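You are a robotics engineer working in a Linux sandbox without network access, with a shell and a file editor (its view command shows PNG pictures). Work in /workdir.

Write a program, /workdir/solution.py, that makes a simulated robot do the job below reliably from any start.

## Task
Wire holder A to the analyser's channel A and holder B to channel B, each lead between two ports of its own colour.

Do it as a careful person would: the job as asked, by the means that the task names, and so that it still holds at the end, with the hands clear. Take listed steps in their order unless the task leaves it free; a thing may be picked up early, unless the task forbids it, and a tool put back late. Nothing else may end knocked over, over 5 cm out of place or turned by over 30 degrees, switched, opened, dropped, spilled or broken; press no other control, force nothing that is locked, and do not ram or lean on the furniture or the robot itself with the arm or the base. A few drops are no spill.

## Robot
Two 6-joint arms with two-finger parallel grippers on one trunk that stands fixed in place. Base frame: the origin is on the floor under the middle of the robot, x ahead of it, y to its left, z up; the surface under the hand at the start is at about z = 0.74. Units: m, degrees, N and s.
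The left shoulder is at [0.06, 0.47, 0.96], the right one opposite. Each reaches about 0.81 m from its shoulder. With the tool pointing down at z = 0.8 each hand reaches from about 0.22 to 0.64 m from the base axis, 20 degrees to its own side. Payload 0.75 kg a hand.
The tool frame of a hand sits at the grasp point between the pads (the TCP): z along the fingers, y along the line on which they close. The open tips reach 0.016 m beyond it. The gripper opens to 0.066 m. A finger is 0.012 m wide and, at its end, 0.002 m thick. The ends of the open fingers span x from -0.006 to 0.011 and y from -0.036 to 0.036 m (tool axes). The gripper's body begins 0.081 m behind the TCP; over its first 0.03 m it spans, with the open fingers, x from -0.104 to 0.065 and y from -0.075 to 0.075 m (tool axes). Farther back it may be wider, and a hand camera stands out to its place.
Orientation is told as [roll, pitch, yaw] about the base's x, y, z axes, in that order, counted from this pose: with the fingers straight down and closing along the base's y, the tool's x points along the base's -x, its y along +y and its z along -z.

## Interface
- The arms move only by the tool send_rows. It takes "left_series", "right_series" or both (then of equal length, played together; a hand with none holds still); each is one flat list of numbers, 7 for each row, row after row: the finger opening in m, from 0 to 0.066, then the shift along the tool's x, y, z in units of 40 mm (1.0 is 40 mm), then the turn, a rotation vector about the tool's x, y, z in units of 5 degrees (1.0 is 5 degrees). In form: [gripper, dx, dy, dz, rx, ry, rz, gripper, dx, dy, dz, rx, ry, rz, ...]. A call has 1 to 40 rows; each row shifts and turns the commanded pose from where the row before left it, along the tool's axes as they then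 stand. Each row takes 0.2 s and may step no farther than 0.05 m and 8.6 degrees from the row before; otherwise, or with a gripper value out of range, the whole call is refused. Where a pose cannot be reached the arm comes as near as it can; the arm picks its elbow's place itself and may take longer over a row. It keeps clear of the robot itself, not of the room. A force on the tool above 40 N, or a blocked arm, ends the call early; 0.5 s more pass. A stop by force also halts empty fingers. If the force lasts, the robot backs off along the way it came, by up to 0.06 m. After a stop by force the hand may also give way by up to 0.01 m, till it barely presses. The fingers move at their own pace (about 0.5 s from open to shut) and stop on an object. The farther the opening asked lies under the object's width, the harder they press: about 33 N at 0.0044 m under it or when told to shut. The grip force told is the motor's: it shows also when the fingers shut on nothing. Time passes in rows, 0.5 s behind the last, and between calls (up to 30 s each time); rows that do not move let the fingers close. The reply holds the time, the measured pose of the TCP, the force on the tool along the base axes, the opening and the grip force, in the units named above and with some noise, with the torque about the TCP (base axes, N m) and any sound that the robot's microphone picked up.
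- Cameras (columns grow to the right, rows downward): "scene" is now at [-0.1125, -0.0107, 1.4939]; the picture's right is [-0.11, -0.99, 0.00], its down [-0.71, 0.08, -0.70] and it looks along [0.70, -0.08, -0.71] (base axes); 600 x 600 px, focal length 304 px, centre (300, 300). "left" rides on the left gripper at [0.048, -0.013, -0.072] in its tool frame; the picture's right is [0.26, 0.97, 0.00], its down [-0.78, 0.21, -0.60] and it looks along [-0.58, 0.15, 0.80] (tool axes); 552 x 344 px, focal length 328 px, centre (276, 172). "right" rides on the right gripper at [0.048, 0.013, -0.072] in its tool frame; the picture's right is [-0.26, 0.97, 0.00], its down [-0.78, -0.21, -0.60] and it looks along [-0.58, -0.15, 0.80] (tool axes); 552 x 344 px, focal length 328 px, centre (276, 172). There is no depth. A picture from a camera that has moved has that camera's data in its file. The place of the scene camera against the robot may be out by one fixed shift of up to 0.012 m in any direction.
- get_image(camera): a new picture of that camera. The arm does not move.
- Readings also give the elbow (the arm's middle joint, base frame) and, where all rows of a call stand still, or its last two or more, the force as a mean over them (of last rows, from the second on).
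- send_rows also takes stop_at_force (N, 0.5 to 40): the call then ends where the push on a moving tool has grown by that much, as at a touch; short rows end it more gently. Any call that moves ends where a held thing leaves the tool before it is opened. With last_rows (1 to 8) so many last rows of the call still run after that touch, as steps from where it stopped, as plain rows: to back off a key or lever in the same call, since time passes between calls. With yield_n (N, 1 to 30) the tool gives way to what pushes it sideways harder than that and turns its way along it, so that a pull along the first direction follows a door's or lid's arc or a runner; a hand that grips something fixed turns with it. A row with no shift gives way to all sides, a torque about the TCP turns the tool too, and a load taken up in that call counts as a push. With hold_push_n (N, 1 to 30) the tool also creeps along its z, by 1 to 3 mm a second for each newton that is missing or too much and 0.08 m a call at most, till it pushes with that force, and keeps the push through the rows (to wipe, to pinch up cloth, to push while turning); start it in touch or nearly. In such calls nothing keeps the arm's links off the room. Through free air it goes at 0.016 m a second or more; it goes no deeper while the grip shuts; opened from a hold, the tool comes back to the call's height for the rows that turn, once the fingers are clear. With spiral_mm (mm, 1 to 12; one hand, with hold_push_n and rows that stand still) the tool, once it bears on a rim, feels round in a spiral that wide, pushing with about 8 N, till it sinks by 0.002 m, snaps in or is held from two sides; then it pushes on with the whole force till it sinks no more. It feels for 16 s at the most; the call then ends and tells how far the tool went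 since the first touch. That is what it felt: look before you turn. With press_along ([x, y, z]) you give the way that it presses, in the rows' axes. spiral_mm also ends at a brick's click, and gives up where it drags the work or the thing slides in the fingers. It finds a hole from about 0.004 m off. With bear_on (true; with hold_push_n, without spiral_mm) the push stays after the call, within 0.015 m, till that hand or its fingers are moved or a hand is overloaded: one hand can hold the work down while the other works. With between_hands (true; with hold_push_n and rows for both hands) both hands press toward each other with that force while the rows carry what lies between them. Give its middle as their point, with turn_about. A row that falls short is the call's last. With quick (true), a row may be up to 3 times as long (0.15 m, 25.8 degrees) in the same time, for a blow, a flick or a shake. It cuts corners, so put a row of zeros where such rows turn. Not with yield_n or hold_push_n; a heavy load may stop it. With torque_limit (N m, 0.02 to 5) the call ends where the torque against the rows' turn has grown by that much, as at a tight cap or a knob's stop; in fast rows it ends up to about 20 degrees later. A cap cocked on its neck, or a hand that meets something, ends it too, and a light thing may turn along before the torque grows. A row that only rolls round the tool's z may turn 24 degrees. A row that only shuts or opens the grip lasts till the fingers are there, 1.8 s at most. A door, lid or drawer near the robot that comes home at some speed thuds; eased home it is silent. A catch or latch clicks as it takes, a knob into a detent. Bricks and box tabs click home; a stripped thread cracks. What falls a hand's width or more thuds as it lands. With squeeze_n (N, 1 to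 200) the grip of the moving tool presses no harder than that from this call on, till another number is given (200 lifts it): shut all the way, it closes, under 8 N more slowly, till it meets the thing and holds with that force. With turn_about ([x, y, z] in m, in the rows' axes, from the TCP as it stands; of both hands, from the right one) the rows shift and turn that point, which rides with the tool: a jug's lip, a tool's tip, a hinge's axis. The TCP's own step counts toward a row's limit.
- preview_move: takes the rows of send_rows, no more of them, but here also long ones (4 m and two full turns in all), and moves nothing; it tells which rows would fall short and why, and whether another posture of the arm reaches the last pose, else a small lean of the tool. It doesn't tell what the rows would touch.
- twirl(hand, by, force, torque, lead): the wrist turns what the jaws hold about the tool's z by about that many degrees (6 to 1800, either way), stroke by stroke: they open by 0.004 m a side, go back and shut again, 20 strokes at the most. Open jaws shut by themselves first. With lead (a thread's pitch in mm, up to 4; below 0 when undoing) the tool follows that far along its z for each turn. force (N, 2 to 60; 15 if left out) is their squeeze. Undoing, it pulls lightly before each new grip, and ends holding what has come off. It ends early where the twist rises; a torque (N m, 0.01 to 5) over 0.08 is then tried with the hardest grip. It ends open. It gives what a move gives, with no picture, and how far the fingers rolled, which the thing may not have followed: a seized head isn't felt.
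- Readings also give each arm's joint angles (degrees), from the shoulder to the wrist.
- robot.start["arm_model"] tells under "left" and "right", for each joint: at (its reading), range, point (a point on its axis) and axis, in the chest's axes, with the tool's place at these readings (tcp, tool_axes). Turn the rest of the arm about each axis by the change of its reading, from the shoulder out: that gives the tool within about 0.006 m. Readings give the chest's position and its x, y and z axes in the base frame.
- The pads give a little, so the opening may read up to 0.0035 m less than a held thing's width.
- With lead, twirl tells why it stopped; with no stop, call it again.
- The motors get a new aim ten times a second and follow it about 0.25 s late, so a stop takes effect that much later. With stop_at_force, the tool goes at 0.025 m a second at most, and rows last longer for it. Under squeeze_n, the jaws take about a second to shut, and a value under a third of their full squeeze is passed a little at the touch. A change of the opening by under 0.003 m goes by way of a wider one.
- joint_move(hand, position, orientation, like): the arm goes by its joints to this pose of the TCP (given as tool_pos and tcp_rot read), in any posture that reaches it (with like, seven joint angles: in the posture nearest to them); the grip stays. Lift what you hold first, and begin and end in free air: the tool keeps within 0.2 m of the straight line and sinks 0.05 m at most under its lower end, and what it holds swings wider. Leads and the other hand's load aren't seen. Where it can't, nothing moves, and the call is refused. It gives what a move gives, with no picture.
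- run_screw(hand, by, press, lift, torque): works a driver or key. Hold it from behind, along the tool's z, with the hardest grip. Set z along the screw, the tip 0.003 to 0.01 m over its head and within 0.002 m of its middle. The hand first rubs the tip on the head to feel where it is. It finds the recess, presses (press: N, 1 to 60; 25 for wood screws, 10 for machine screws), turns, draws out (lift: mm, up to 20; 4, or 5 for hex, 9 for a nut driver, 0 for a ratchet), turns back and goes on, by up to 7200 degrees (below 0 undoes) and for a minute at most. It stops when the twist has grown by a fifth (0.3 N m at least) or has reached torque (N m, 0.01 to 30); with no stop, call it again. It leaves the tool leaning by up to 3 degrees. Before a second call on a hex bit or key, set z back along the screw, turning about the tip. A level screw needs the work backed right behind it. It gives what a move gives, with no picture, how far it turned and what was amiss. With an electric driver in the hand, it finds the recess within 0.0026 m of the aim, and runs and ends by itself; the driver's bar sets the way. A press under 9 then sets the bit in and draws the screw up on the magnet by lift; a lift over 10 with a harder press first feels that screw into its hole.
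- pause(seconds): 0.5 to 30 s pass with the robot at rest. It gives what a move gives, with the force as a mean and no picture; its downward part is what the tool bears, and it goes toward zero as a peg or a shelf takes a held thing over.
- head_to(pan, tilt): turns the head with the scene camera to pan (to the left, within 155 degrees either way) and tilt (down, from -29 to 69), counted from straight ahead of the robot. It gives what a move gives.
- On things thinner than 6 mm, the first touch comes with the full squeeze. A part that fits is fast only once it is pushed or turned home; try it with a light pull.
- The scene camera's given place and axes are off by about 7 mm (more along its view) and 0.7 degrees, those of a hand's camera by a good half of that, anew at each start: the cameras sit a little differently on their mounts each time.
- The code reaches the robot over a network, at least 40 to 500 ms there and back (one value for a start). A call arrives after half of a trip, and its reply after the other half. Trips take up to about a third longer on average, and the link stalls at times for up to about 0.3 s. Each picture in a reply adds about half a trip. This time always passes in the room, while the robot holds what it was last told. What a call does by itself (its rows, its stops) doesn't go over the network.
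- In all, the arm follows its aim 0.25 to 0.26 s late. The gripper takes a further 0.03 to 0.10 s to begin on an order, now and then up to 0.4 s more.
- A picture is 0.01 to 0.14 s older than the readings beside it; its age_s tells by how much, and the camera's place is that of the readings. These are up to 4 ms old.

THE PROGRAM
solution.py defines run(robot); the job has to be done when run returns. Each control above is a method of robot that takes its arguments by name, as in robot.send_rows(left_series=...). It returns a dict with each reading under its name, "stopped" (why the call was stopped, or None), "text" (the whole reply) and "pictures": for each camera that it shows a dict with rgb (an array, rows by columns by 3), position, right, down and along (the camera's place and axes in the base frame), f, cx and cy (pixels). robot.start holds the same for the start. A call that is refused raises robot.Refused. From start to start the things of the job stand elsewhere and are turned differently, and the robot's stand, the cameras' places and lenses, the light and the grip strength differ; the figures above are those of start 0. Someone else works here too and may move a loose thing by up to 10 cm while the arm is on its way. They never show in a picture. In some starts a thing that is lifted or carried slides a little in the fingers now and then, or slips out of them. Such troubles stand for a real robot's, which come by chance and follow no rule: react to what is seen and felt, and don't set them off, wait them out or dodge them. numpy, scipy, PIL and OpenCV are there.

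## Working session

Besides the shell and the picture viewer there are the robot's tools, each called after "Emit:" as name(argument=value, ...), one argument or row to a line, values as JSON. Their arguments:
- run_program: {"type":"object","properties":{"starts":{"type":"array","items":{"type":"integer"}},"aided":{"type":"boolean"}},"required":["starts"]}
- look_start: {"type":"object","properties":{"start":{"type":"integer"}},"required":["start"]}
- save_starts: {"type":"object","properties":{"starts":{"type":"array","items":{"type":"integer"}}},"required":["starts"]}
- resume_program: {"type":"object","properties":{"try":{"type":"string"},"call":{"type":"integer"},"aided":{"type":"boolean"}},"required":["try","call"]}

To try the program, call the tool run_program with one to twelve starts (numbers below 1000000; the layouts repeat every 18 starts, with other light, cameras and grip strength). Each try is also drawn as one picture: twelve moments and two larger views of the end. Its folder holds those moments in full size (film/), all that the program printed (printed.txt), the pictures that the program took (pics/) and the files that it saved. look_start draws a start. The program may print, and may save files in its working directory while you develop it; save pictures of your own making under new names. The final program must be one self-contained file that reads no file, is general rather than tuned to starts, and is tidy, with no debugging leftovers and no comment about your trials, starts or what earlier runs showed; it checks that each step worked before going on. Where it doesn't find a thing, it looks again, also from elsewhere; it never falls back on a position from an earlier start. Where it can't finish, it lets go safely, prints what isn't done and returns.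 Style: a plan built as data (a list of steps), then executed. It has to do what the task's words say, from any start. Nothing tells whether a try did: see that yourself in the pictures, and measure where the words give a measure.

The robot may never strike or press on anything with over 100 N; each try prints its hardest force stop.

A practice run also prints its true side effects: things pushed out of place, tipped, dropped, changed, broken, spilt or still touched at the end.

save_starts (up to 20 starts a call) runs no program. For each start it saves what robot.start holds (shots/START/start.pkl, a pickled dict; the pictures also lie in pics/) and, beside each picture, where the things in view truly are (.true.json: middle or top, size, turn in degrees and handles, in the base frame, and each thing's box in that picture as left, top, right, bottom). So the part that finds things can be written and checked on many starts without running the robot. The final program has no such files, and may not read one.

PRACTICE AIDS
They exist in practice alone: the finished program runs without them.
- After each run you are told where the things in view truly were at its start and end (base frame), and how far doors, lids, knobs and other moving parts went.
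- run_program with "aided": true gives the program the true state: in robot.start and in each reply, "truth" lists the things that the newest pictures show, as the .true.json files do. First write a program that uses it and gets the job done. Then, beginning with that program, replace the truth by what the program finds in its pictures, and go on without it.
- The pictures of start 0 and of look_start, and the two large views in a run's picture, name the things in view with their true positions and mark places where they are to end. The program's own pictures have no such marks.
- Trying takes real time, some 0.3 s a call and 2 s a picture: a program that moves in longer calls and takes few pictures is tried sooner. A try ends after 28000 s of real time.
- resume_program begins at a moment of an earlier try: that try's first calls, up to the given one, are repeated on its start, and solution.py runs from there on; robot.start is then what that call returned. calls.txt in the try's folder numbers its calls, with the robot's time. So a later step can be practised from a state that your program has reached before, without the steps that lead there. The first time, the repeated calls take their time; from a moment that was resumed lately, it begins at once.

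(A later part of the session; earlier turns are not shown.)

```bash
cd /workdir/dev; ls -la . p; cat build.sh; cat p/10_geom.py p/20_arm.py
```

```text
.:
total 92
drwxr-xr-x 3 agent agent 4096 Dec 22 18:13 .
drwxr-xr-x 8 agent agent 4096 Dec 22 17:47 ..
-rw-r--r-- 1 agent agent 2000 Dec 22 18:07 L.py
-rw-r--r-- 1 agent agent  803 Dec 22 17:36 ba0.py
-rw-r--r-- 1 agent agent 3384 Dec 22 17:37 ba1.py
-rw-r--r-- 1 agent agent 1561 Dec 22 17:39 ba2.py
-rw-r--r-- 1 agent agent 1993 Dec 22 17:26 base.py
-rwxr-xr-x 1 agent agent  249 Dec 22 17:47 build.sh
-rw-r--r-- 1 agent agent 2485 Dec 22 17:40 cal4.pkl
-rw-r--r-- 1 agent agent 1606 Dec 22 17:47 devlog.py
-rw-r--r-- 1 agent agent 3635 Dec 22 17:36 discs0.py
-rw-r--r-- 1 agent agent 1013 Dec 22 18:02 exp.py
-rw-r--r-- 1 agent agent 3526 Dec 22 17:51 exp_common.py
-rw-r--r-- 1 agent agent 1123 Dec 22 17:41 fr0.py
-rw-r--r-- 1 agent agent 1593 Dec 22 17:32 kin.py
-rw-r--r-- 1 agent agent 1313 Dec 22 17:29 kin0.py
-rw-r--r-- 1 agent agent  885 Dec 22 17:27 mont.py
drwxr-xr-x 2 agent agent 4096 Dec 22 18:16 p
-rw-r--r-- 1 agent agent 1133 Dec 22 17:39 rect0.py
-rw-r--r-- 1 agent agent 1311 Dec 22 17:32 scene0.py
-rw-r--r-- 1 agent agent  985 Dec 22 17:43 t_cal.py
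-rw-r--r-- 1 agent agent 1360 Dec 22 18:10 t_map.py
-rw-r--r-- 1 agent agent  778 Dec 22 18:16 t_plan.py

p:
total 88
drwxr-xr-x 2 agent agent  4096 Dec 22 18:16 .
drwxr-xr-x 3 agent agent  4096 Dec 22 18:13 ..
-rw-r--r-- 1 agent agent  5630 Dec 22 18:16 10_geom.py
-rw-r--r-- 1 agent agent  7520 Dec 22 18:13 20_arm.py
-rw-r--r-- 1 agent agent  8513 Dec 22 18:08 30_ports.py
-rw-r--r-- 1 agent agent 12095 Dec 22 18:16 40_plugs.py
-rw-r--r-- 1 agent agent  4225 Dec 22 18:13 50_room.py
-rw-r--r-- 1 agent agent 14845 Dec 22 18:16 60_plan.py
-rw-r--r-- 1 agent agent 12425 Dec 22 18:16 70_job.py
#!/bin/bash
cd /workdir
case $1 in
 exp) cat dev/p/[1-5]*.py dev/exp_common.py dev/exp.py dev/devlog.py > solution.py;;
 dev) cat dev/p/*.py dev/devlog.py > solution.py;;
 final) cat dev/p/*.py > solution.py;;
esac
python3 -m py_compile solution.py
import itertools
from dataclasses import dataclass, field

import cv2
import numpy as np
from scipy.optimize import least_squares
from scipy.sparse import coo_matrix
from scipy.sparse.csgraph import dijkstra
from scipy.spatial.transform import Rotation

# The bench and the equipment (metres).
TABLE_Z = 0.74
PORT_Z = TABLE_Z + 0.045
PORT_PITCH = 0.04
DISC_RADIUS = 0.0124
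COLOURS = ("red", "black", "yellow")
PANELS = ("holder A", "channel A", "channel B", "holder B")
PLUG_RADIUS = 0.006
HALF_BODY = 0.014
BOOT_LENGTH = 0.010
PIN_LENGTH = {"red": 0.016, "black": 0.016, "yellow": 0.014}
PLUG_Z = TABLE_Z + PLUG_RADIUS
CABLE_RADIUS = 0.0023
CABLE_LENGTH = 0.3
BENCH_DEPTH = 0.266

# The robot. Joint angles are kept in radians, each counted about a +y or +z axis.
SIDES = {"left": 1.0, "right": -1.0}
ELBOW_OFFSET, UPPER_ARM, FOREARM, HAND = 0.0595, 0.3, 0.3, 0.1997
JOINT_LOW = np.radians([-150, -95, 12, -150, 14, -170])
JOINT_HIGH = np.radians([150, 67.5, 172, 150, 122, 170])
LAG_UP = np.radians([0.10, 0.45, 0.28, 0.15, 0.2, 0.12])
LAG_DOWN = np.radians([0.10, 0.85, 0.28, 0.15, 0.2, 0.12])
LAG_MOST = np.radians([0.25, 1.4, 0.7, 0.5, 0.5, 0.4])
STIFFNESS = np.array([135.0, 260.0, 400.0, 70.0, 200.0, 30.0])  # N m per radian
WIDE_OPEN = 0.066
FINGER_HEEL = np.array([0.008, 0.0, 0.016])
TOOL_DOWN = np.diag([-1.0, 1.0, -1.0])
UP = np.array([0.0, 0.0, 1.0])


# ---------------------------------------------------------------- geometry

def rot_x(a):
    c, s = np.cos(a), np.sin(a)
    return np.array([[1.0, 0, 0], [0, c, -s], [0, s, c]])


def rot_y(a):
    c, s = np.cos(a), np.sin(a)
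    return np.array([[c, 0, s], [0, 1.0, 0], [-s, 0, c]])


def rot_z(a):
    c, s = np.cos(a), np.sin(a)
    return np.array([[c, -s, 0], [s, c, 0], [0, 0, 1.0]])


def turn_by(vector):
    return cv2.Rodrigues(np.asarray(vector, float))[0]


def turn_between(a, b):
    """The rotation vector, in the axes of a, that turns a into b."""
    return Rotation.from_matrix(a.T @ b).as_rotvec()


def heading(yaw):
    return np.array([np.cos(yaw), np.sin(yaw), 0.0])


def wrap(angle):
    return (angle + np.pi) % (2 * np.pi) - np.pi


def unit(v):
    return v / np.linalg.norm(v, axis=-1, keepdims=True)


def distance(a, b):
    return float(np.linalg.norm(np.asarray(a) - b))


def tool_axes(yaw, tilt, roll=0.0):
    """Fingers tilted forward from straight down, rolled about the heading, then turned to it."""
    return rot_z(yaw) @ rot_x(roll) @ rot_y(-tilt) @ TOOL_DOWN


def tool_angles(axes):
    """The yaw, tilt and roll that tool_axes takes."""
    yaw, roll, pitch = Rotation.from_matrix(axes @ TOOL_DOWN).as_euler("ZXY")
    return np.array([yaw, -pitch, roll])


def forward(shoulder, q):
    upper = rot_z(q[0]) @ rot_y(q[1])
    fore = upper @ rot_y(q[2])
    axes = fore @ rot_z(q[3]) @ rot_y(q[4]) @ rot_z(q[5])
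    return shoulder + upper @ [ELBOW_OFFSET, 0, UPPER_ARM] + FOREARM * fore[:, 2] + HAND * axes[:, 2], axes


def inverse(shoulder, point, axes):
    """Joint angles (elbow up) for a tool pose, or None beyond the arm's length."""
    wrist = point - HAND * axes[:, 2] - shoulder
    link, bend = np.hypot(ELBOW_OFFSET, UPPER_ARM), np.arctan2(ELBOW_OFFSET, UPPER_ARM)
    cosine = (wrist @ wrist - link ** 2 - FOREARM ** 2) / (2 * link * FOREARM)
    if abs(cosine) > 1:
        return None
    elbow = np.arccos(cosine)
    waist = np.arctan2(wrist[1], wrist[0])
    lift = np.arctan2(np.hypot(*wrist[:2]), wrist[2]) - bend
    lift -= np.arctan2(FOREARM * np.sin(elbow), link + FOREARM * cosine)
    m = (rot_z(waist) @ rot_y(lift + elbow + bend)).T @ axes
    return np.array([waist, lift, elbow + bend, np.arctan2(m[1, 2], m[0, 2]),
                     np.arccos(np.clip(m[2, 2], -1, 1)), np.arctan2(m[2, 1], -m[2, 0])])


@dataclass
class View:
    """A picture with its camera's place; the columns of axes are right, down and along."""
    rgb: np.ndarray
    place: np.ndarray
    axes: np.ndarray
    focal: float
    centre: np.ndarray

    def local(self, points):
        return (np.asarray(points) - self.place) @ self.axes

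    def pixel(self, points):
        p = self.local(points)
        return p[..., :2] / np.maximum(p[..., 2:], 1e-3) * self.focal + self.centre

    def ray(self, pixels):
        p = (np.asarray(pixels, float) - self.centre) / self.focal
        return p @ self.axes[:, :2].T + self.axes[:, 2]

    def at_height(self, pixels, z):
        ray = self.ray(pixels)
        return self.place + ray * ((z - self.place[2]) / ray[..., 2:])

    def shows(self, points, margin=0):
        p = self.pixel(points)
        return np.all((p >= margin) & (p <= np.array(self.rgb.shape[1::-1]) - 1 - margin), axis=-1)


def view_of(picture):
    axes = np.stack([picture["right"], picture["down"], picture["along"]], axis=1)
    return View(picture["rgb"], np.array(picture["position"], float), axes, picture["f"],
                np.array([picture["cx"], picture["cy"]]) - 0.5)


@dataclass
class Panel:
    """A row of three ports: red, black, yellow from left to right. Plugs go in along yaw."""
    name: str
    middle: np.ndarray
    yaw: float

    def port(self, colour):
        return self.middle + (COLOURS.index(colour) - 1) * PORT_PITCH * heading(self.yaw - np.pi / 2)


@dataclass(frozen=True)
class Port:
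    panel: int
    colour: str

    def __str__(self):
        return f"the {self.colour} port of {PANELS[self.panel]}"

    def partner(self):
        """The port that the other end of this port's lead belongs in."""
        return Port(self.panel ^ 1, self.colour)


ALL_PORTS = [Port(panel, colour) for panel in range(len(PANELS)) for colour in COLOURS]


# ---------------------------------------------------------------- the arms

class Setback(Exception):
    """A step did not work; the plan is made anew from what is seen."""


class Arm:
    """One arm, moved in the bench's frame through a calibrated model of its joints."""

    def __init__(self, robot, side):
        self.robot, self.side, self.sign = robot, side, SIDES[side]
        self.shoulder = np.array([0.06, 0.47 * self.sign, 0.96])
        self.errors = np.zeros(15)  # joint offsets, camera shift, camera turn, shoulder shift
        along = unit(np.array([-0.5767, 0.1528 * self.sign, 0.8025]))
        right = unit(np.array([0.1528 * self.sign, 0.5767, 0.0]))
        self.mount = np.stack([right, np.cross(along, right), along], axis=1)
        self.mount_place = np.array([0.0483, -0.0129 * self.sign, -0.0725])
        self.grip = WIDE_OPEN
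        self.lag = np.zeros(6)  # how far the command is ahead of each joint
        self.read(robot.start)

    def read(self, reply):
        self.reply = reply
        axes = Rotation.from_euler("xyz", reply[self.side + "_tcp_rot"], degrees=True).as_matrix() @ TOOL_DOWN
        self.q = inverse(self.shoulder, np.array(reply[self.side + "_tool_pos"]), axes)
        if self.q is None:
            mirror = [-self.sign, 1, 1, -self.sign, 1, -self.sign]
            self.q = np.radians(np.delete(reply[self.side + "_joint angles"], 2)) * mirror
        self.width = reply[self.side + "_gripper_width"]
        self.force = np.array(reply[self.side + "_ft_force"])

    def pose(self, q=None, errors=None):
        e = self.errors if errors is None else errors
        return forward(self.shoulder + e[12:], (self.q if q is None else q) + e[:6])

    def camera_in_hand(self, errors=None):
        e = self.errors if errors is None else errors
        return self.mount_place + e[6:9], turn_by(e[9:12]) @ self.mount

    def camera(self, q=None, errors=None):
        point, axes = self.pose(q, errors)
        place, turn = self.camera_in_hand(errors)
        return point + axes @ place, axes @ turn

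    def solve(self, point, axes):
        """The joint readings for a true pose, or None where it is out of reach."""
        q = inverse(self.shoulder + self.errors[12:], np.asarray(point), axes)
        if q is None:
            return None
        q = q - self.errors[:6]
        return q if np.all((q > JOINT_LOW) & (q < JOINT_HIGH)) else None

    def jacobian(self, q):
        """How the tool shifts and turns, in the bench's axes, with each joint."""
        point, axes = self.pose(q)
        nearby = [self.pose(q + step) for step in 1e-5 * np.eye(6)]
        return np.array([np.r_[p - point, axes @ turn_between(axes, a)] for p, a in nearby]).T / 1e-5

    def aim(self, target, axes, reach, row=172):
        """The pose in which the camera sees a target from a distance, in a row of its picture."""
        place, turn = self.camera_in_hand()
        return target - axes @ (place + reach * unit(turn @ [0.0, (row - 172) / 328, 1.0])), axes

    def picture(self):
        view = view_of(self.robot.get_image(camera=self.side)["pictures"][self.side])
        view.place, view.axes = self.camera()
        return view

    def send(self, commands, grips, touching=False, **options):
        """Play commanded joint angles as rows, and note how far each joint stays behind."""
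        point, axes = forward(self.shoulder, self.q + self.lag)
        rows = []
        for command, grip in zip(commands, grips):
            goal, goal_axes = forward(self.shoulder, command)
            turn = turn_between(axes, goal_axes)
            parts = int(max(distance(goal, point) / 0.048, np.degrees(np.linalg.norm(turn)) / 8.3)) + 1
            for _ in range(parts):
                rows.append([grip, *(axes.T @ (goal - point) / parts / 0.04), *(np.degrees(turn) / parts / 5)])
                axes = axes @ turn_by(turn / parts)
            point = goal
        self.grip = grips[-1]
        for first in range(0, len(rows), 40):
            series = [float(v) for row in rows[first:first + 40] for v in row]
            self.read(self.robot.send_rows(**{self.side + "_series": series}, **options))
            if self.reply["stopped"] or "out of reach" in self.reply["text"]:
                self.lag = np.zeros(6)
                return False
        self.lag = wrap(commands[-1] - self.q)
        if not touching:
            self.lag = np.clip(self.lag, -LAG_MOST, LAG_MOST)
        return True

    def follow(self, targets, grip=None, rest=0, touching=False, **options):
        """Pass through joint readings, leading each joint by what its friction takes away."""
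        q, lag, commands = self.q, self.lag, []
        for target in targets:
            step = target - q
            moving = np.abs(step) > np.radians(0.03)
            lead = np.where(step > 0, np.maximum(lag, LAG_UP), np.minimum(lag, -LAG_DOWN))
            q, lag = np.where(moving, target, q), np.where(moving, lead, lag)
            commands.append(q + lag)
        commands += commands[-1:] * rest
        return self.send(commands, [self.grip if grip is None else grip] * len(commands), touching, **options)

    def line(self, point, axes, start, step):
        """Joint readings up to a pose: along a straight line where the wrist allows it, else evenly."""
        goal = self.solve(point, axes)
        if goal is None:
            return None
        origin, origin_axes = self.pose(start)
        before = tool_angles(origin_axes)
        change = wrap(tool_angles(axes) - before)
        by_joints = (goal[0] - goal[5]) - (start[0] - start[5])
        change[0] += 2 * np.pi * np.round((by_joints - change[0]) / (2 * np.pi))
        count = int(max(distance(point, origin) / step, np.linalg.norm(change) / (step * 4))) + 1
        shares = np.arange(1, count + 1) / count
        way = [self.solve(origin + t * (point - origin), tool_axes(*(before + t * change))) for t in shares]
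        if any(q is None for q in way) or np.abs(np.diff([start] + way, axis=0)).max() > 0.5:
            count = max(count, int(np.abs(goal - start).max() / (step * 5)) + 1)
            way = list(np.linspace(start, goal, count + 1)[1:])
        return way

    def way(self, poses, step=0.03):
        """Joint readings along straight ways through poses, or None if one is out of reach."""
        way = [self.q]
        for point, axes in poses:
            part = self.line(point, axes, way[-1], step)
            if part is None:
                return None
            way += part
        return way[1:]

    def go(self, way, **options):
        if way is None:
            raise Setback(f"the {self.side} arm cannot reach its goal")
        if not self.follow(way, **options):
            raise Setback(f"the {self.side} arm was stopped on its way: {self.reply['stopped']}")

    def move(self, *poses, step=0.03, **options):
        self.go(self.way(poses, step), **options)

    def settle(self, point, axes, tolerance, tries=3):
        """Go to a pose close by, correcting what the joints fall short; tell what is left."""
        for _ in range(tries):
            self.move((point, axes), step=0.006)
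            if distance(self.pose()[0], point) < tolerance:
                break
        return self.pose()[0] - point

    def set_grip(self, opening, rest=3):
        self.send([self.q + self.lag] * rest, [opening] * rest, touching=True)

    def relax(self):
        """Stop pressing on what the hand touches."""
        self.send([self.q], [self.grip])
```

```bash
cd /workdir/dev; cat p/30_ports.py p/50_room.py
```

```text
# ---------------------------------------------------------------- seeing the ports

def sample(image, pixels):
    """Bilinear samples of an image at an array of pixel positions."""
    pixels = np.asarray(pixels, np.float32)
    grid = pixels if pixels.ndim == 3 else pixels.reshape(1, -1, 2)
    values = cv2.remap(image, grid[..., 0], grid[..., 1], cv2.INTER_LINEAR, borderMode=cv2.BORDER_REPLICATE)
    return values.reshape(pixels.shape[:-1] + image.shape[2:])


def balanced(view):
    """The picture with its colour cast taken out, so that the bench is a middling grey."""
    image = view.rgb.astype(np.float32)
    pixels = image[::4, ::4].reshape(-1, 3)
    light = pixels.sum(axis=1)
    return image * (110 / np.maximum(np.median(pixels[light >= np.median(light)], axis=0), 10))


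def bright_colour_masks(image, ratio=1.45):
    r, g, b = image.transpose(2, 0, 1)
    return {"red": (r > ratio * g) & (r > ratio * b) & (r > 30),
            "yellow": (g > ratio * b) & (r > ratio * b) & (r < 1.6 * g) & (r > 40)}


def port_rows(view, ratio):
    """The middles of all rows of a red, a black and a yellow spot that are spaced like ports."""
    image = balanced(view)
    grey = image.mean(axis=2)
    spots = {}
    for colour, mask in bright_colour_masks(image, ratio).items():
        _, _, stats, middles = cv2.connectedComponentsWithStats(mask.astype(np.uint8))
        spots[colour] = [m for m, s in zip(middles[1:], stats[1:]) if 3 <= s[4] <= 100 and s[2] < 14]
    rows = []
    for red, yellow in itertools.product(spots["red"], spots["yellow"]):
        left, right = view.at_height([red, yellow], PORT_Z)
        span = right - left
        gap, black, other_gap = sample(grey, red + np.outer([0.25, 0.5, 0.75], yellow - red))
        if (abs(np.linalg.norm(span) - 2 * PORT_PITCH) < 0.01 and span[1] < -0.06 and left[0] < 0.75
                and black < 0.7 * min(gap, other_gap)):
            rows.append((left + right) / 2)
    return sorted(rows, key=lambda middle: -middle[1])


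def find_panels(view):
    """The four panels, which stand in one line, in the scene picture; None if they do not all show."""
    for ratio in (1.6, 1.4, 1.9, 1.25):
        for rows in itertools.combinations(port_rows(view, ratio), len(PANELS)):
            span = rows[-1] - rows[0]
            yaw = np.arctan2(span[0], -span[1])
            if np.ptp(np.array(rows) @ heading(yaw)) < 0.02 and np.diff(rows, axis=0)[:, 1].max() < -0.1:
                return [Panel(name, middle, yaw) for name, middle in zip(PANELS, rows)]
    return None


def refine_disc(image, contour):
    """The middle of a whole, dark-on-light elliptic disc to a fraction of a pixel, else None."""
    middle, size, angle = cv2.fitEllipse(contour)
    if min(size) < 6 or max(size) > 130 or abs(cv2.contourArea(contour) / (np.pi * np.prod(size) / 4) - 1) > 0.05:
        return None
    turn = rot_z(np.radians(angle))[:2, :2]
    round_it = np.linspace(0, 2 * np.pi, 32, endpoint=False)
    circle = np.stack([np.cos(round_it), np.sin(round_it)], axis=1)
    rim, outward = (circle * size / 2) @ turn.T + middle, unit((circle / size) @ turn.T)
    if rim.min() < 4 or np.any(rim.max(axis=0) > np.array(image.shape[1::-1]) - 5):
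        return None
    across = np.linspace(-3, 3.5, 27)
    profiles = sample(image, rim[:, None] + outward[:, None] * across[:, None])
    inside, outside = np.median(profiles[:, 0], axis=0), np.median(profiles[:, -1], axis=0)
    if outside.mean() < 1.15 * inside.mean() or outside.min() < 0.65 * outside.max():
        return None
    share = (profiles - inside) @ (outside - inside) / np.sum((outside - inside) ** 2)
    clean = (np.abs(share[:, 0]) < 0.25) & (np.abs(share[:, -1] - 1) < 0.25)
    if clean.mean() < 0.85:
        return None
    share = share[clean]
    share = (share - share[:, :1]) / (share[:, -1:] - share[:, :1])
    depth = across[-1] - (share[:, 1:] + share[:, :-1]).sum(axis=1) / 2 * (across[1] - across[0])
    edge = rim[clean] + outward[clean] * depth[:, None]
    middle, size, angle = cv2.fitEllipse(edge.astype(np.float32))
    radii = np.linalg.norm((edge - middle) @ rot_z(np.radians(angle))[:2, :2] / size, axis=1)
    return np.array(middle) if radii.std() * min(size) < 0.3 else None


def find_discs(view):
    """The colour and pixel of every port that a hand picture shows whole."""
    image = balanced(view)
    smooth = cv2.GaussianBlur(image, (0, 0), 0.7)
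    grey = smooth.mean(axis=2)
    masks = bright_colour_masks(smooth)
    masks["black"] = ((grey < 0.5 * cv2.dilate(grey, np.ones((25, 25))))
                      & (smooth[..., :2].max(axis=2) < 1.4 * smooth[..., 2] + 6))
    discs = []
    for colour, mask in masks.items():
        for contour in cv2.findContours(mask.astype(np.uint8), cv2.RETR_EXTERNAL, cv2.CHAIN_APPROX_NONE)[0]:
            middle = refine_disc(image, contour) if 25 < len(contour) < 450 else None
            if middle is not None:
                discs.append((colour, middle))
    return discs


def disc_pixel(place, axes, focal, centre, panel, colour):
    """Where the middle of a port's ellipse lies in a picture."""
    middle = (panel.port(colour) - place) @ axes
    side, up = heading(panel.yaw + np.pi / 2) @ axes, axes[2]
    pole = middle * middle[2] - DISC_RADIUS ** 2 * (side * side[2] + up * up[2])
    return pole[:2] / max(pole[2], 1e-6) * focal + centre


def match_discs(view, panels, slack):
    """Tell which port each disc is, allowing for one common shift of up to slack pixels."""
    discs = find_discs(view)
    expected = {c: np.array([disc_pixel(view.place, view.axes, view.focal, view.centre, p, c) for p in panels])
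                for c in COLOURS}
    best, least = [], (0, 0.0)
    for colour, pixel in discs:
        for shift in pixel - expected[colour]:
            if np.linalg.norm(shift) > slack:
                continue
            gaps = [np.linalg.norm(expected[c] + shift - p, axis=1) for c, p in discs]
            pairs = [(int(g.argmin()), c, p) for g, (c, p) in zip(gaps, discs) if g.min() < min(12, slack)]
            if (-len(pairs), np.linalg.norm(shift)) < least:
                best, least = pairs, (-len(pairs), np.linalg.norm(shift))
    return best


class Calibration:
    """Fits both arms' joint and camera errors, and the panels' places, to all ports seen so far."""

    ARM_SPREAD = np.r_[np.radians([1, 0.4, 0.4, 3, 3, 3]), [0.005] * 3, np.radians([0.35] * 3), [0.005] * 3]

    def __init__(self, arms, panels):
        self.arms, self.panels = arms, panels
        self.rough = np.array([[*p.middle[:2], p.yaw] for p in panels])
        self.sightings = []
        self.misfit = np.inf

    def add(self, arm, view, slack):
        pairs = match_discs(view, self.panels, slack)
        if len(pairs) >= (2 if slack > 12 else 1):
            self.sightings.append((arm, arm.q.copy(), view.focal, view.centre, pairs))
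        return pairs

    def unpack(self, values):
        places = self.rough + values[30:].reshape(-1, 3)
        panels = [Panel(name, np.array([x, y, PORT_Z]), yaw) for name, (x, y, yaw) in zip(PANELS, places)]
        return {arm: values[15 * i:15 * i + 15] for i, arm in enumerate(self.arms)}, panels

    def residuals(self, values):
        errors, panels = self.unpack(values)
        parts = [errors[arm] / self.ARM_SPREAD for arm in self.arms]
        parts.append((values[30:].reshape(-1, 3) / [0.015, 0.015, 0.05]).ravel())
        analyser = heading(panels[1].yaw) @ (panels[2].middle - panels[1].middle)
        parts.append([analyser / 0.0003, (panels[1].yaw - panels[2].yaw) / 0.001])
        for arm, q, focal, centre, pairs in self.sightings:
            place, axes = arm.camera(q, errors[arm])
            parts += [(disc_pixel(place, axes, focal, centre, panels[i], c) - p) / 0.3 for i, c, p in pairs]
        return np.concatenate(parts)

    def fit(self):
        places = np.array([[*p.middle[:2], p.yaw] for p in self.panels]) - self.rough
        values = np.concatenate([arm.errors for arm in self.arms] + [places.ravel()])
        for scale in ((30.0, 3.0) if self.misfit > 1 else (3.0,)):
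            result = least_squares(self.residuals, values, loss="cauchy", f_scale=scale, x_scale=0.01,
                                   max_nfev=15, ftol=1e-4)
            values = result.x
        errors, panels = self.unpack(values)
        for arm in self.arms:
            arm.errors = errors[arm].copy()
        self.panels[:] = panels
        self.misfit = 0.3 * np.median(np.abs(result.fun[44:]))


# ---------------------------------------------------------------- keeping clear

def block(*spans, spacing=0.025):
    """A grid of points over a block."""
    return np.array(list(itertools.product(*(np.linspace(a, b, int(abs(b - a) / spacing) + 2) for a, b in spans))))


FINGER = np.array([[x, y * (0.002 + 0.42 * up), 0.016 - up] for up in np.arange(0, 0.072, 0.006)
                   for x in (-0.0022 - 0.22 * up, 0.003, 0.008 + 0.22 * up) for y in (0, 1)])
HAND_BODY = np.vstack([block((-0.027, 0.022), (-0.075, 0.075), (-0.081, -0.104)),
                       block((-0.104, -0.07), (-0.024, 0.024), (-0.09, -0.13)),
                       block((0.04, 0.064), (-0.024, 0.024), (-0.066, -0.09)),
                       block((-0.035, 0.035), (-0.035, 0.035), (-0.13, -0.23), spacing=0.08)])


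def hand_points(opening):
    """Points, in the tool frame, on the fingers, the rail, the cameras and the wrist."""
    finger = FINGER + [0, opening / 2, 0]
    return np.vstack([finger, finger * [1, -1, 1], HAND_BODY])


class Room:
    """The panels, which of their ports hold a plug, and all that a hand has to keep clear of."""

    def __init__(self, panels):
        self.panels = panels
        self.plugged = set()

    def place(self, port):
        return self.panels[port.panel].port(port.colour)

    def axis(self, port):
        return heading(self.panels[port.panel].yaw)

    def plug_in(self, port):
        """A plug that is fully home in a port."""
        return Plug(port.colour, self.place(port) - HALF_BODY * self.axis(port), self.panels[port.panel].yaw, 1.2)

    def bench(self):
        """The corners of the part of the bench on which the leads lie."""
        face = np.mean([panel.middle[0] for panel in self.panels])
        return (np.array([face - BENCH_DEPTH, self.panels[-1].middle[1] - 0.28]),
                np.array([face + 0.12, self.panels[0].middle[1] + 0.33]))

    def boxes(self):
        """Holders, analyser, seated plugs, the deck and the bench's clutter, as (origin, axes, low, high)."""
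        holder_a, channel_a, channel_b, holder_b = self.panels
        width = distance(channel_a.middle, channel_b.middle) / 2 + 0.064
        cases = [(holder_a.middle, holder_a.yaw, 0.066, 0.1, 0.045),
                 ((channel_a.middle + channel_b.middle) / 2, channel_a.yaw, width, 0.16, 0.075),
                 (holder_b.middle, holder_b.yaw, 0.066, 0.1, 0.045)]
        boxes = [(origin, rot_z(yaw), (0.0, -half, TABLE_Z - PORT_Z), (depth, half, top))
                 for origin, yaw, half, depth, top in cases]
        boxes += [(self.place(port), rot_z(self.panels[port.panel].yaw), (-0.038, -0.006, -0.007), (0, 0.006, 0.006))
                  for port in self.plugged]
        low, high = self.bench()
        return boxes + [(np.zeros(3), np.eye(3), (-0.3, -0.6, TABLE_Z), (0.175, 0.6, 0.84)),
                        (np.zeros(3), np.eye(3), (low[0], high[1] + 0.01, TABLE_Z), (high[0], high[1] + 0.2, 0.88))]

    def distance(self, points):
        """How far each point is from the nearest box; below zero inside one."""
        origins, axes, lows, highs = (np.array(part)[:, None] for part in zip(*self.boxes()))
        local = (points - origins) @ axes[:, 0]
        outside = np.maximum(lows - local, local - highs)
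        return (np.linalg.norm(np.maximum(outside, 0), axis=-1) + np.minimum(outside.max(axis=-1), 0)).min(axis=0)

    def clearance(self, pose, opening, held=()):
        """The gap between a hand, with the points of what it holds, and the boxes."""
        points = pose[0] + np.vstack([hand_points(opening), *held]) @ pose[1].T
        return min(self.distance(points).min(), points[2 * len(FINGER):, 2].min() - TABLE_Z)

    def mask(self, view):
        """The pixels in which a box hides the bench."""
        mask = np.zeros(view.rgb.shape[:2], np.uint8)
        for origin, axes, low, high in self.boxes():
            points = origin + block(*zip(low, high), spacing=0.04) @ axes.T
            points = points[view.local(points)[:, 2] > 0.02]
            if len(points):
                cv2.fillConvexPoly(mask, cv2.convexHull(np.round(view.pixel(points)).astype(np.int32)), 1)
        return cv2.dilate(mask, np.ones((5, 5))) > 0
```

```bash
cd /workdir/dev; cat p/40_plugs.py
```

```text
# ---------------------------------------------------------------- seeing the plugs

def finger_outline(arm, side, opening):
    """Corners, in the tool frame, of a hull around one finger."""
    stations = [(0.016, -0.0022, 0.008, 0.002), (-0.02, -0.010, 0.0165, 0.02), (-0.055, -0.018, 0.0245, 0.04)]
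    return np.array([[x, side * (opening / 2 + y), z] for z, back, front, thick in stations
                     for x in (back, front) for y in (0.0, thick * (x == back) + 0.75 * thick * (x == front))])


def hand_view(arm, view):
    """The same picture with its camera placed in the tool frame."""
    return View(view.rgb, *arm.camera_in_hand(), view.focal, view.centre)


def finger_mask(arm, view, margin=4):
    mask = np.zeros(view.rgb.shape[:2], np.uint8)
    for side in (-1, 1):
        corners = hand_view(arm, view).pixel(finger_outline(arm, side, arm.width))
        cv2.fillConvexPoly(mask, cv2.convexHull(np.round(corners).astype(np.int32)), 1)
    return cv2.dilate(mask, np.ones((2 * margin + 1,) * 2)) > 0


def ramp(values, low, high):
    return np.clip((values - low) / (high - low), 0, 1)


def colour_scores(image, bench):
    """How much, from 0 to 1, each pixel looks like the three leads and like a pin."""
    r, g, b = np.moveaxis((image + 4) / (bench + 4), -1, 0)
    redness, yellowness = (r - g) / (r + g), (g - b) / (g + b)
    red = ramp(redness - np.maximum(yellowness, 0), 0.18, 0.4)
    yellow = ramp(yellowness, 0.18, 0.4) * (redness > -0.05) * (redness < 0.3)
    warmth = (r - b) / (r + b)
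    black = ramp(np.maximum(r, g), 0.72, 0.5) * ramp(warmth, 0.16, 0.06)
    metal = np.maximum(ramp(warmth, 0.04, 0.16), ramp(b, 1.08, 1.3)) * (1 - red)
    return np.stack([red, black, yellow, metal])


@dataclass(eq=False)
class Plug:
    """A plug lying on the bench: the middle of its body and the way its pin points."""
    colour: str
    middle: np.ndarray
    yaw: float
    score: float = 0.0

    def at(self, along, across=0.0):
        along, across = np.broadcast_arrays(along, across)
        return (self.middle + np.multiply.outer(along, heading(self.yaw))
                + np.multiply.outer(across, heading(self.yaw + np.pi / 2)))

    def overlaps(self, other):
        along = np.linspace(-HALF_BODY, HALF_BODY, 8)
        return np.linalg.norm(self.at(along)[:, None] - other.at(along), axis=-1).min() < 0.007


def patch(alongs, acrosses):
    """A grid of points beside a plug's axis, from millimetres."""
    return np.array(list(itertools.product(alongs, acrosses))) / 1000


def bare_bench(image, known):
    """The bench's colour under each cell of a map, with leads and their shadows taken out."""
    colour = np.median(image[known], axis=0)
    light = np.where(known, (image / colour).min(axis=2), 1.0).astype(np.float32)
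    coarse = np.clip(light[::3, ::3] * 128, 0, 255).astype(np.uint8)
    coarse = cv2.morphologyEx(cv2.medianBlur(coarse, 3), cv2.MORPH_CLOSE, np.ones((9, 9)))
    smooth = cv2.GaussianBlur(np.minimum(coarse / 128.0, 1.5), (0, 0), 1.5)
    return colour * cv2.resize(smooth, light.shape[::-1])[..., None]


class BenchMap:
    """Hand pictures redrawn as one map of the bench, with a score for each colour in every cell."""

    CELL = 0.001

    def __init__(self, low, high):
        self.low = np.array(low[:2], float)
        x, y = np.meshgrid(*(np.arange(a, b, self.CELL) for a, b in zip(low[:2], high[:2])), indexing="ij")
        self.points = np.stack([x, y, np.full_like(x, PLUG_Z)], axis=-1).astype(np.float32)
        self.steepness = np.zeros(x.shape, np.float32)
        self.scores = np.zeros((len(COLOURS) + 1,) + x.shape, np.float32)  # the last is for bare metal

    def add(self, view, hidden):
        """Take from a picture the cells that it shows more steeply than the earlier ones did."""
        pixels = view.pixel(self.points)
        known = view.shows(self.points, 1) & (sample(hidden.astype(np.float32), pixels) < 0.1)
        if known.sum() < 500:
            return
        image = sample(view.rgb.astype(np.float32), pixels)
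        steepness = known * unit(view.place - self.points)[..., 2]
        better = steepness > self.steepness
        self.steepness[better] = steepness[better]
        self.scores[:, better] = colour_scores(image[better], bare_bench(image, known)[better])

    def cell(self, points):
        return ((np.asarray(points)[..., :2] - self.low) / self.CELL)[..., ::-1]

    def score(self, colour, points):
        return sample(self.scores[(COLOURS + ("metal",)).index(colour)], self.cell(points))

    def seen(self, points):
        return sample(np.pad((self.steepness > 0).astype(np.float32), 1), self.cell(points) + 1) > 0.9

    def plugs(self, colour):
        """All likely plugs of a colour that lie in view, the clearest first."""
        core = cv2.getStructuringElement(cv2.MORPH_ELLIPSE, (11, 11)).astype(np.float32)
        own, metal = self.solid(colour), self.scores[-1] * (1 - self.scores[COLOURS.index(colour)])
        fill = cv2.filter2D(own, -1, core / core.sum())
        fits = []
        while fill.max() > 0.55 and len(fits) < 30:
            row, column = np.unravel_index(fill.argmax(), fill.shape)
            cv2.circle(fill, (int(column), int(row)), 14, 0.0, -1)
            fits.append(self.match(colour, own, metal, self.points[row, column, :2]))
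        found = []
        for plug in sorted(fits, key=lambda fit: -fit.score):
            if plug.score > 0.5 and not any(plug.overlaps(other) for other in found):
                found.append(plug)
        return found

    def solid(self, colour):
        """A colour's scores with the gleam along a black plug filled in."""
        scores = self.scores[COLOURS.index(colour)]
        if colour != "black":
            return scores
        filled = cv2.morphologyEx(scores, cv2.MORPH_CLOSE, cv2.getStructuringElement(cv2.MORPH_ELLIPSE, (9, 9)))
        return np.maximum(scores, filled * (1 - self.scores[[0, 2]].max(axis=0)))

    def match(self, colour, own, metal, spot):
        """The best fit of a plug's outline near a thick patch of its colour."""
        parts = [(own, 0.25, patch(range(-12, 13, 3), (0,))),
                 (own, 0.55, patch(range(-12, 13, 3), (-4.5, 4.5))),
                 (own, -0.4, patch(range(-12, 13, 4), (-8.5, 8.5))),
                 (own, 0.15, patch((-17, -20, -23, -26), (0,))),
                 (own, -0.25, patch((16.5, 19), (-4.5, 4.5))),
                 (own, -0.15, patch((-17, -21), (-6.5, 6.5))),
                 (own, -0.25, patch((22, 26, 34, 38), (-1.5, 1.5))),
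                 (metal, 0.25, patch((18, 21, 24, 27), (0,))),
                 (metal, -0.25, patch((20, 25), (-6, 6)))]
        middles, yaws = spot + patch(range(-12, 13, 3), range(-12, 13, 3)), np.radians(np.arange(0, 360, 12))
        for _ in range(2):
            turns = np.stack([rot_z(yaw)[:2, :2].T for yaw in yaws])
            fits = np.zeros((len(middles), len(yaws)))
            for layer, weight, shape in parts:
                cells = self.cell(middles[:, None, None] + shape @ turns).reshape(len(middles), -1, 2)
                fits += weight * sample(layer, cells).reshape(*fits.shape, -1).mean(axis=2)
            i, j = np.unravel_index(fits.argmax(), fits.shape)
            plug = Plug(colour, np.r_[middles[i], PLUG_Z], wrap(yaws[j]), fits[i, j])
            middles = middles[i] + patch(range(-4, 5), range(-4, 5))
            yaws = yaws[j] + np.radians(np.arange(-12, 13, 2))
        return plug


# ---------------------------------------------------------------- following the cables

@dataclass(eq=False)
class Lead:
    """Two ends, each a loose Plug or the Port that it is in, and the cable from one to the other."""
    ends: tuple
    cable: np.ndarray
    score: float


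class CableFinder:
    """Finds the cheapest ways over a map, where only a cable of one colour is cheap."""

    STRIDE = 2

    def __init__(self, bench, colour):
        thin = (slice(None, None, self.STRIDE),) * 2
        own = ramp(cv2.dilate(bench.solid(colour), np.ones((2, 2)))[thin], 0.1, 0.6)
        hidden = cv2.dilate(np.maximum(bench.scores[:3].max(axis=0), bench.steepness == 0), np.ones((3, 3)))[thin]
        cost = (1 + 2 * (1 - own) + 20 * (1 - np.maximum(own, ramp(hidden, 0.1, 0.6)))).ravel()
        self.points = bench.points[thin].reshape(-1, 3)
        index = np.arange(own.size).reshape(own.shape)
        pairs = [(index[1:], index[:-1]), (index[:, 1:], index[:, :-1]),
                 (index[1:, 1:], index[:-1, :-1]), (index[1:, :-1], index[:-1, 1:])]
        a, b = (np.concatenate([pair[side].ravel() for pair in pairs]) for side in (0, 1))
        lengths = np.linalg.norm(self.points[a] - self.points[b], axis=1)
        self.graph = coo_matrix((lengths * (cost[a] + cost[b]) / 2, (a, b)), (own.size,) * 2).tocsr()

    def node(self, point):
        return int(np.argmin(np.sum((self.points[:, :2] - point[:2]) ** 2, axis=1)))

    def ways(self, start, goals):
        """For each goal, the way to it and how much more it costs than plain cable; None if too dear."""
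        costs, before = dijkstra(self.graph, directed=False, indices=self.node(start), return_predecessors=True,
                                 limit=2.0)
        for goal in goals:
            nodes = [self.node(goal)]
            while before[nodes[-1]] >= 0:
                nodes.append(before[nodes[-1]])
            way = self.points[nodes[::-1]].astype(float)
            yield (way, costs[nodes[0]] - length(way)) if len(nodes) > 1 else None


def length(line):
    return np.linalg.norm(np.diff(line, axis=0), axis=1).sum()


def evenly(line, spacing):
    run = np.r_[0, np.cumsum(np.linalg.norm(np.diff(line, axis=0), axis=1))]
    stations = np.linspace(0, run[-1], int(run[-1] / spacing) + 2)
    return np.stack([np.interp(stations, run, coordinate) for coordinate in line.T], axis=1)


def kinks(line):
    """By how many radians in all a line bends more sharply than a cable would."""
    steps = np.diff(evenly(line, 0.012), axis=0)
    return np.maximum(np.abs(wrap(np.diff(np.arctan2(steps[:, 1], steps[:, 0])))) - 0.8, 0).sum()


def find_leads(bench, room, colour):
    """The unfinished leads of a colour, and the clear plugs whose other end is not found."""
    waiting = [port for port in room.plugged if port.colour == colour and port.partner() not in room.plugged]
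    unfinished = sum(not {Port(i, colour), Port(i + 1, colour)} <= room.plugged for i in (0, 2))
    loose = bench.plugs(colour)[:8] if unfinished else []
    ends = waiting + loose
    shapes = [room.plug_in(end) for end in waiting] + loose
    boots = [shape.at(-HALF_BODY - BOOT_LENGTH) for shape in shapes]
    finder, leads = CableFinder(bench, colour), []
    for i in range(len(ends) - 1):
        others = range(max(i + 1, len(waiting)), len(ends))
        for j, found in zip(others, finder.ways(boots[i], [boots[j] for j in others])):
            if found is None:
                continue
            cable, extra = evenly(found[0], 0.006), found[1]
            spare = length(cable) - CABLE_LENGTH
            if i < len(waiting):
                doubt = 0.8 * extra + 8 * max(spare - 0.04, -spare - 0.12, 0)
                doubt += 0.3 * kinks(np.vstack([cable[min(8, len(cable) - 1):], shapes[j].middle]))
            else:
                doubt = 2 * extra + 8 * max(abs(spare) - 0.025, 0)
                doubt += 0.3 * kinks(np.vstack([shapes[i].middle, cable, shapes[j].middle]))
            leads.append(Lead((ends[i], ends[j]), cable, min(shapes[i].score, shapes[j].score) - doubt))
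    choices = [choice for count in range(unfinished + 1) for choice in itertools.combinations(leads, count)
               if len({id(end) for lead in choice for end in lead.ends}) == 2 * count
               and sum(isinstance(lead.ends[0], Plug) for lead in choice) <= unfinished - len(waiting)]
    best = max(choices, key=lambda choice: sum(lead.score - 0.2 for lead in choice))
    taken = {id(end) for lead in best for end in lead.ends}
    return list(best), [plug for plug in loose if id(plug) not in taken and plug.score > 0.85]
```

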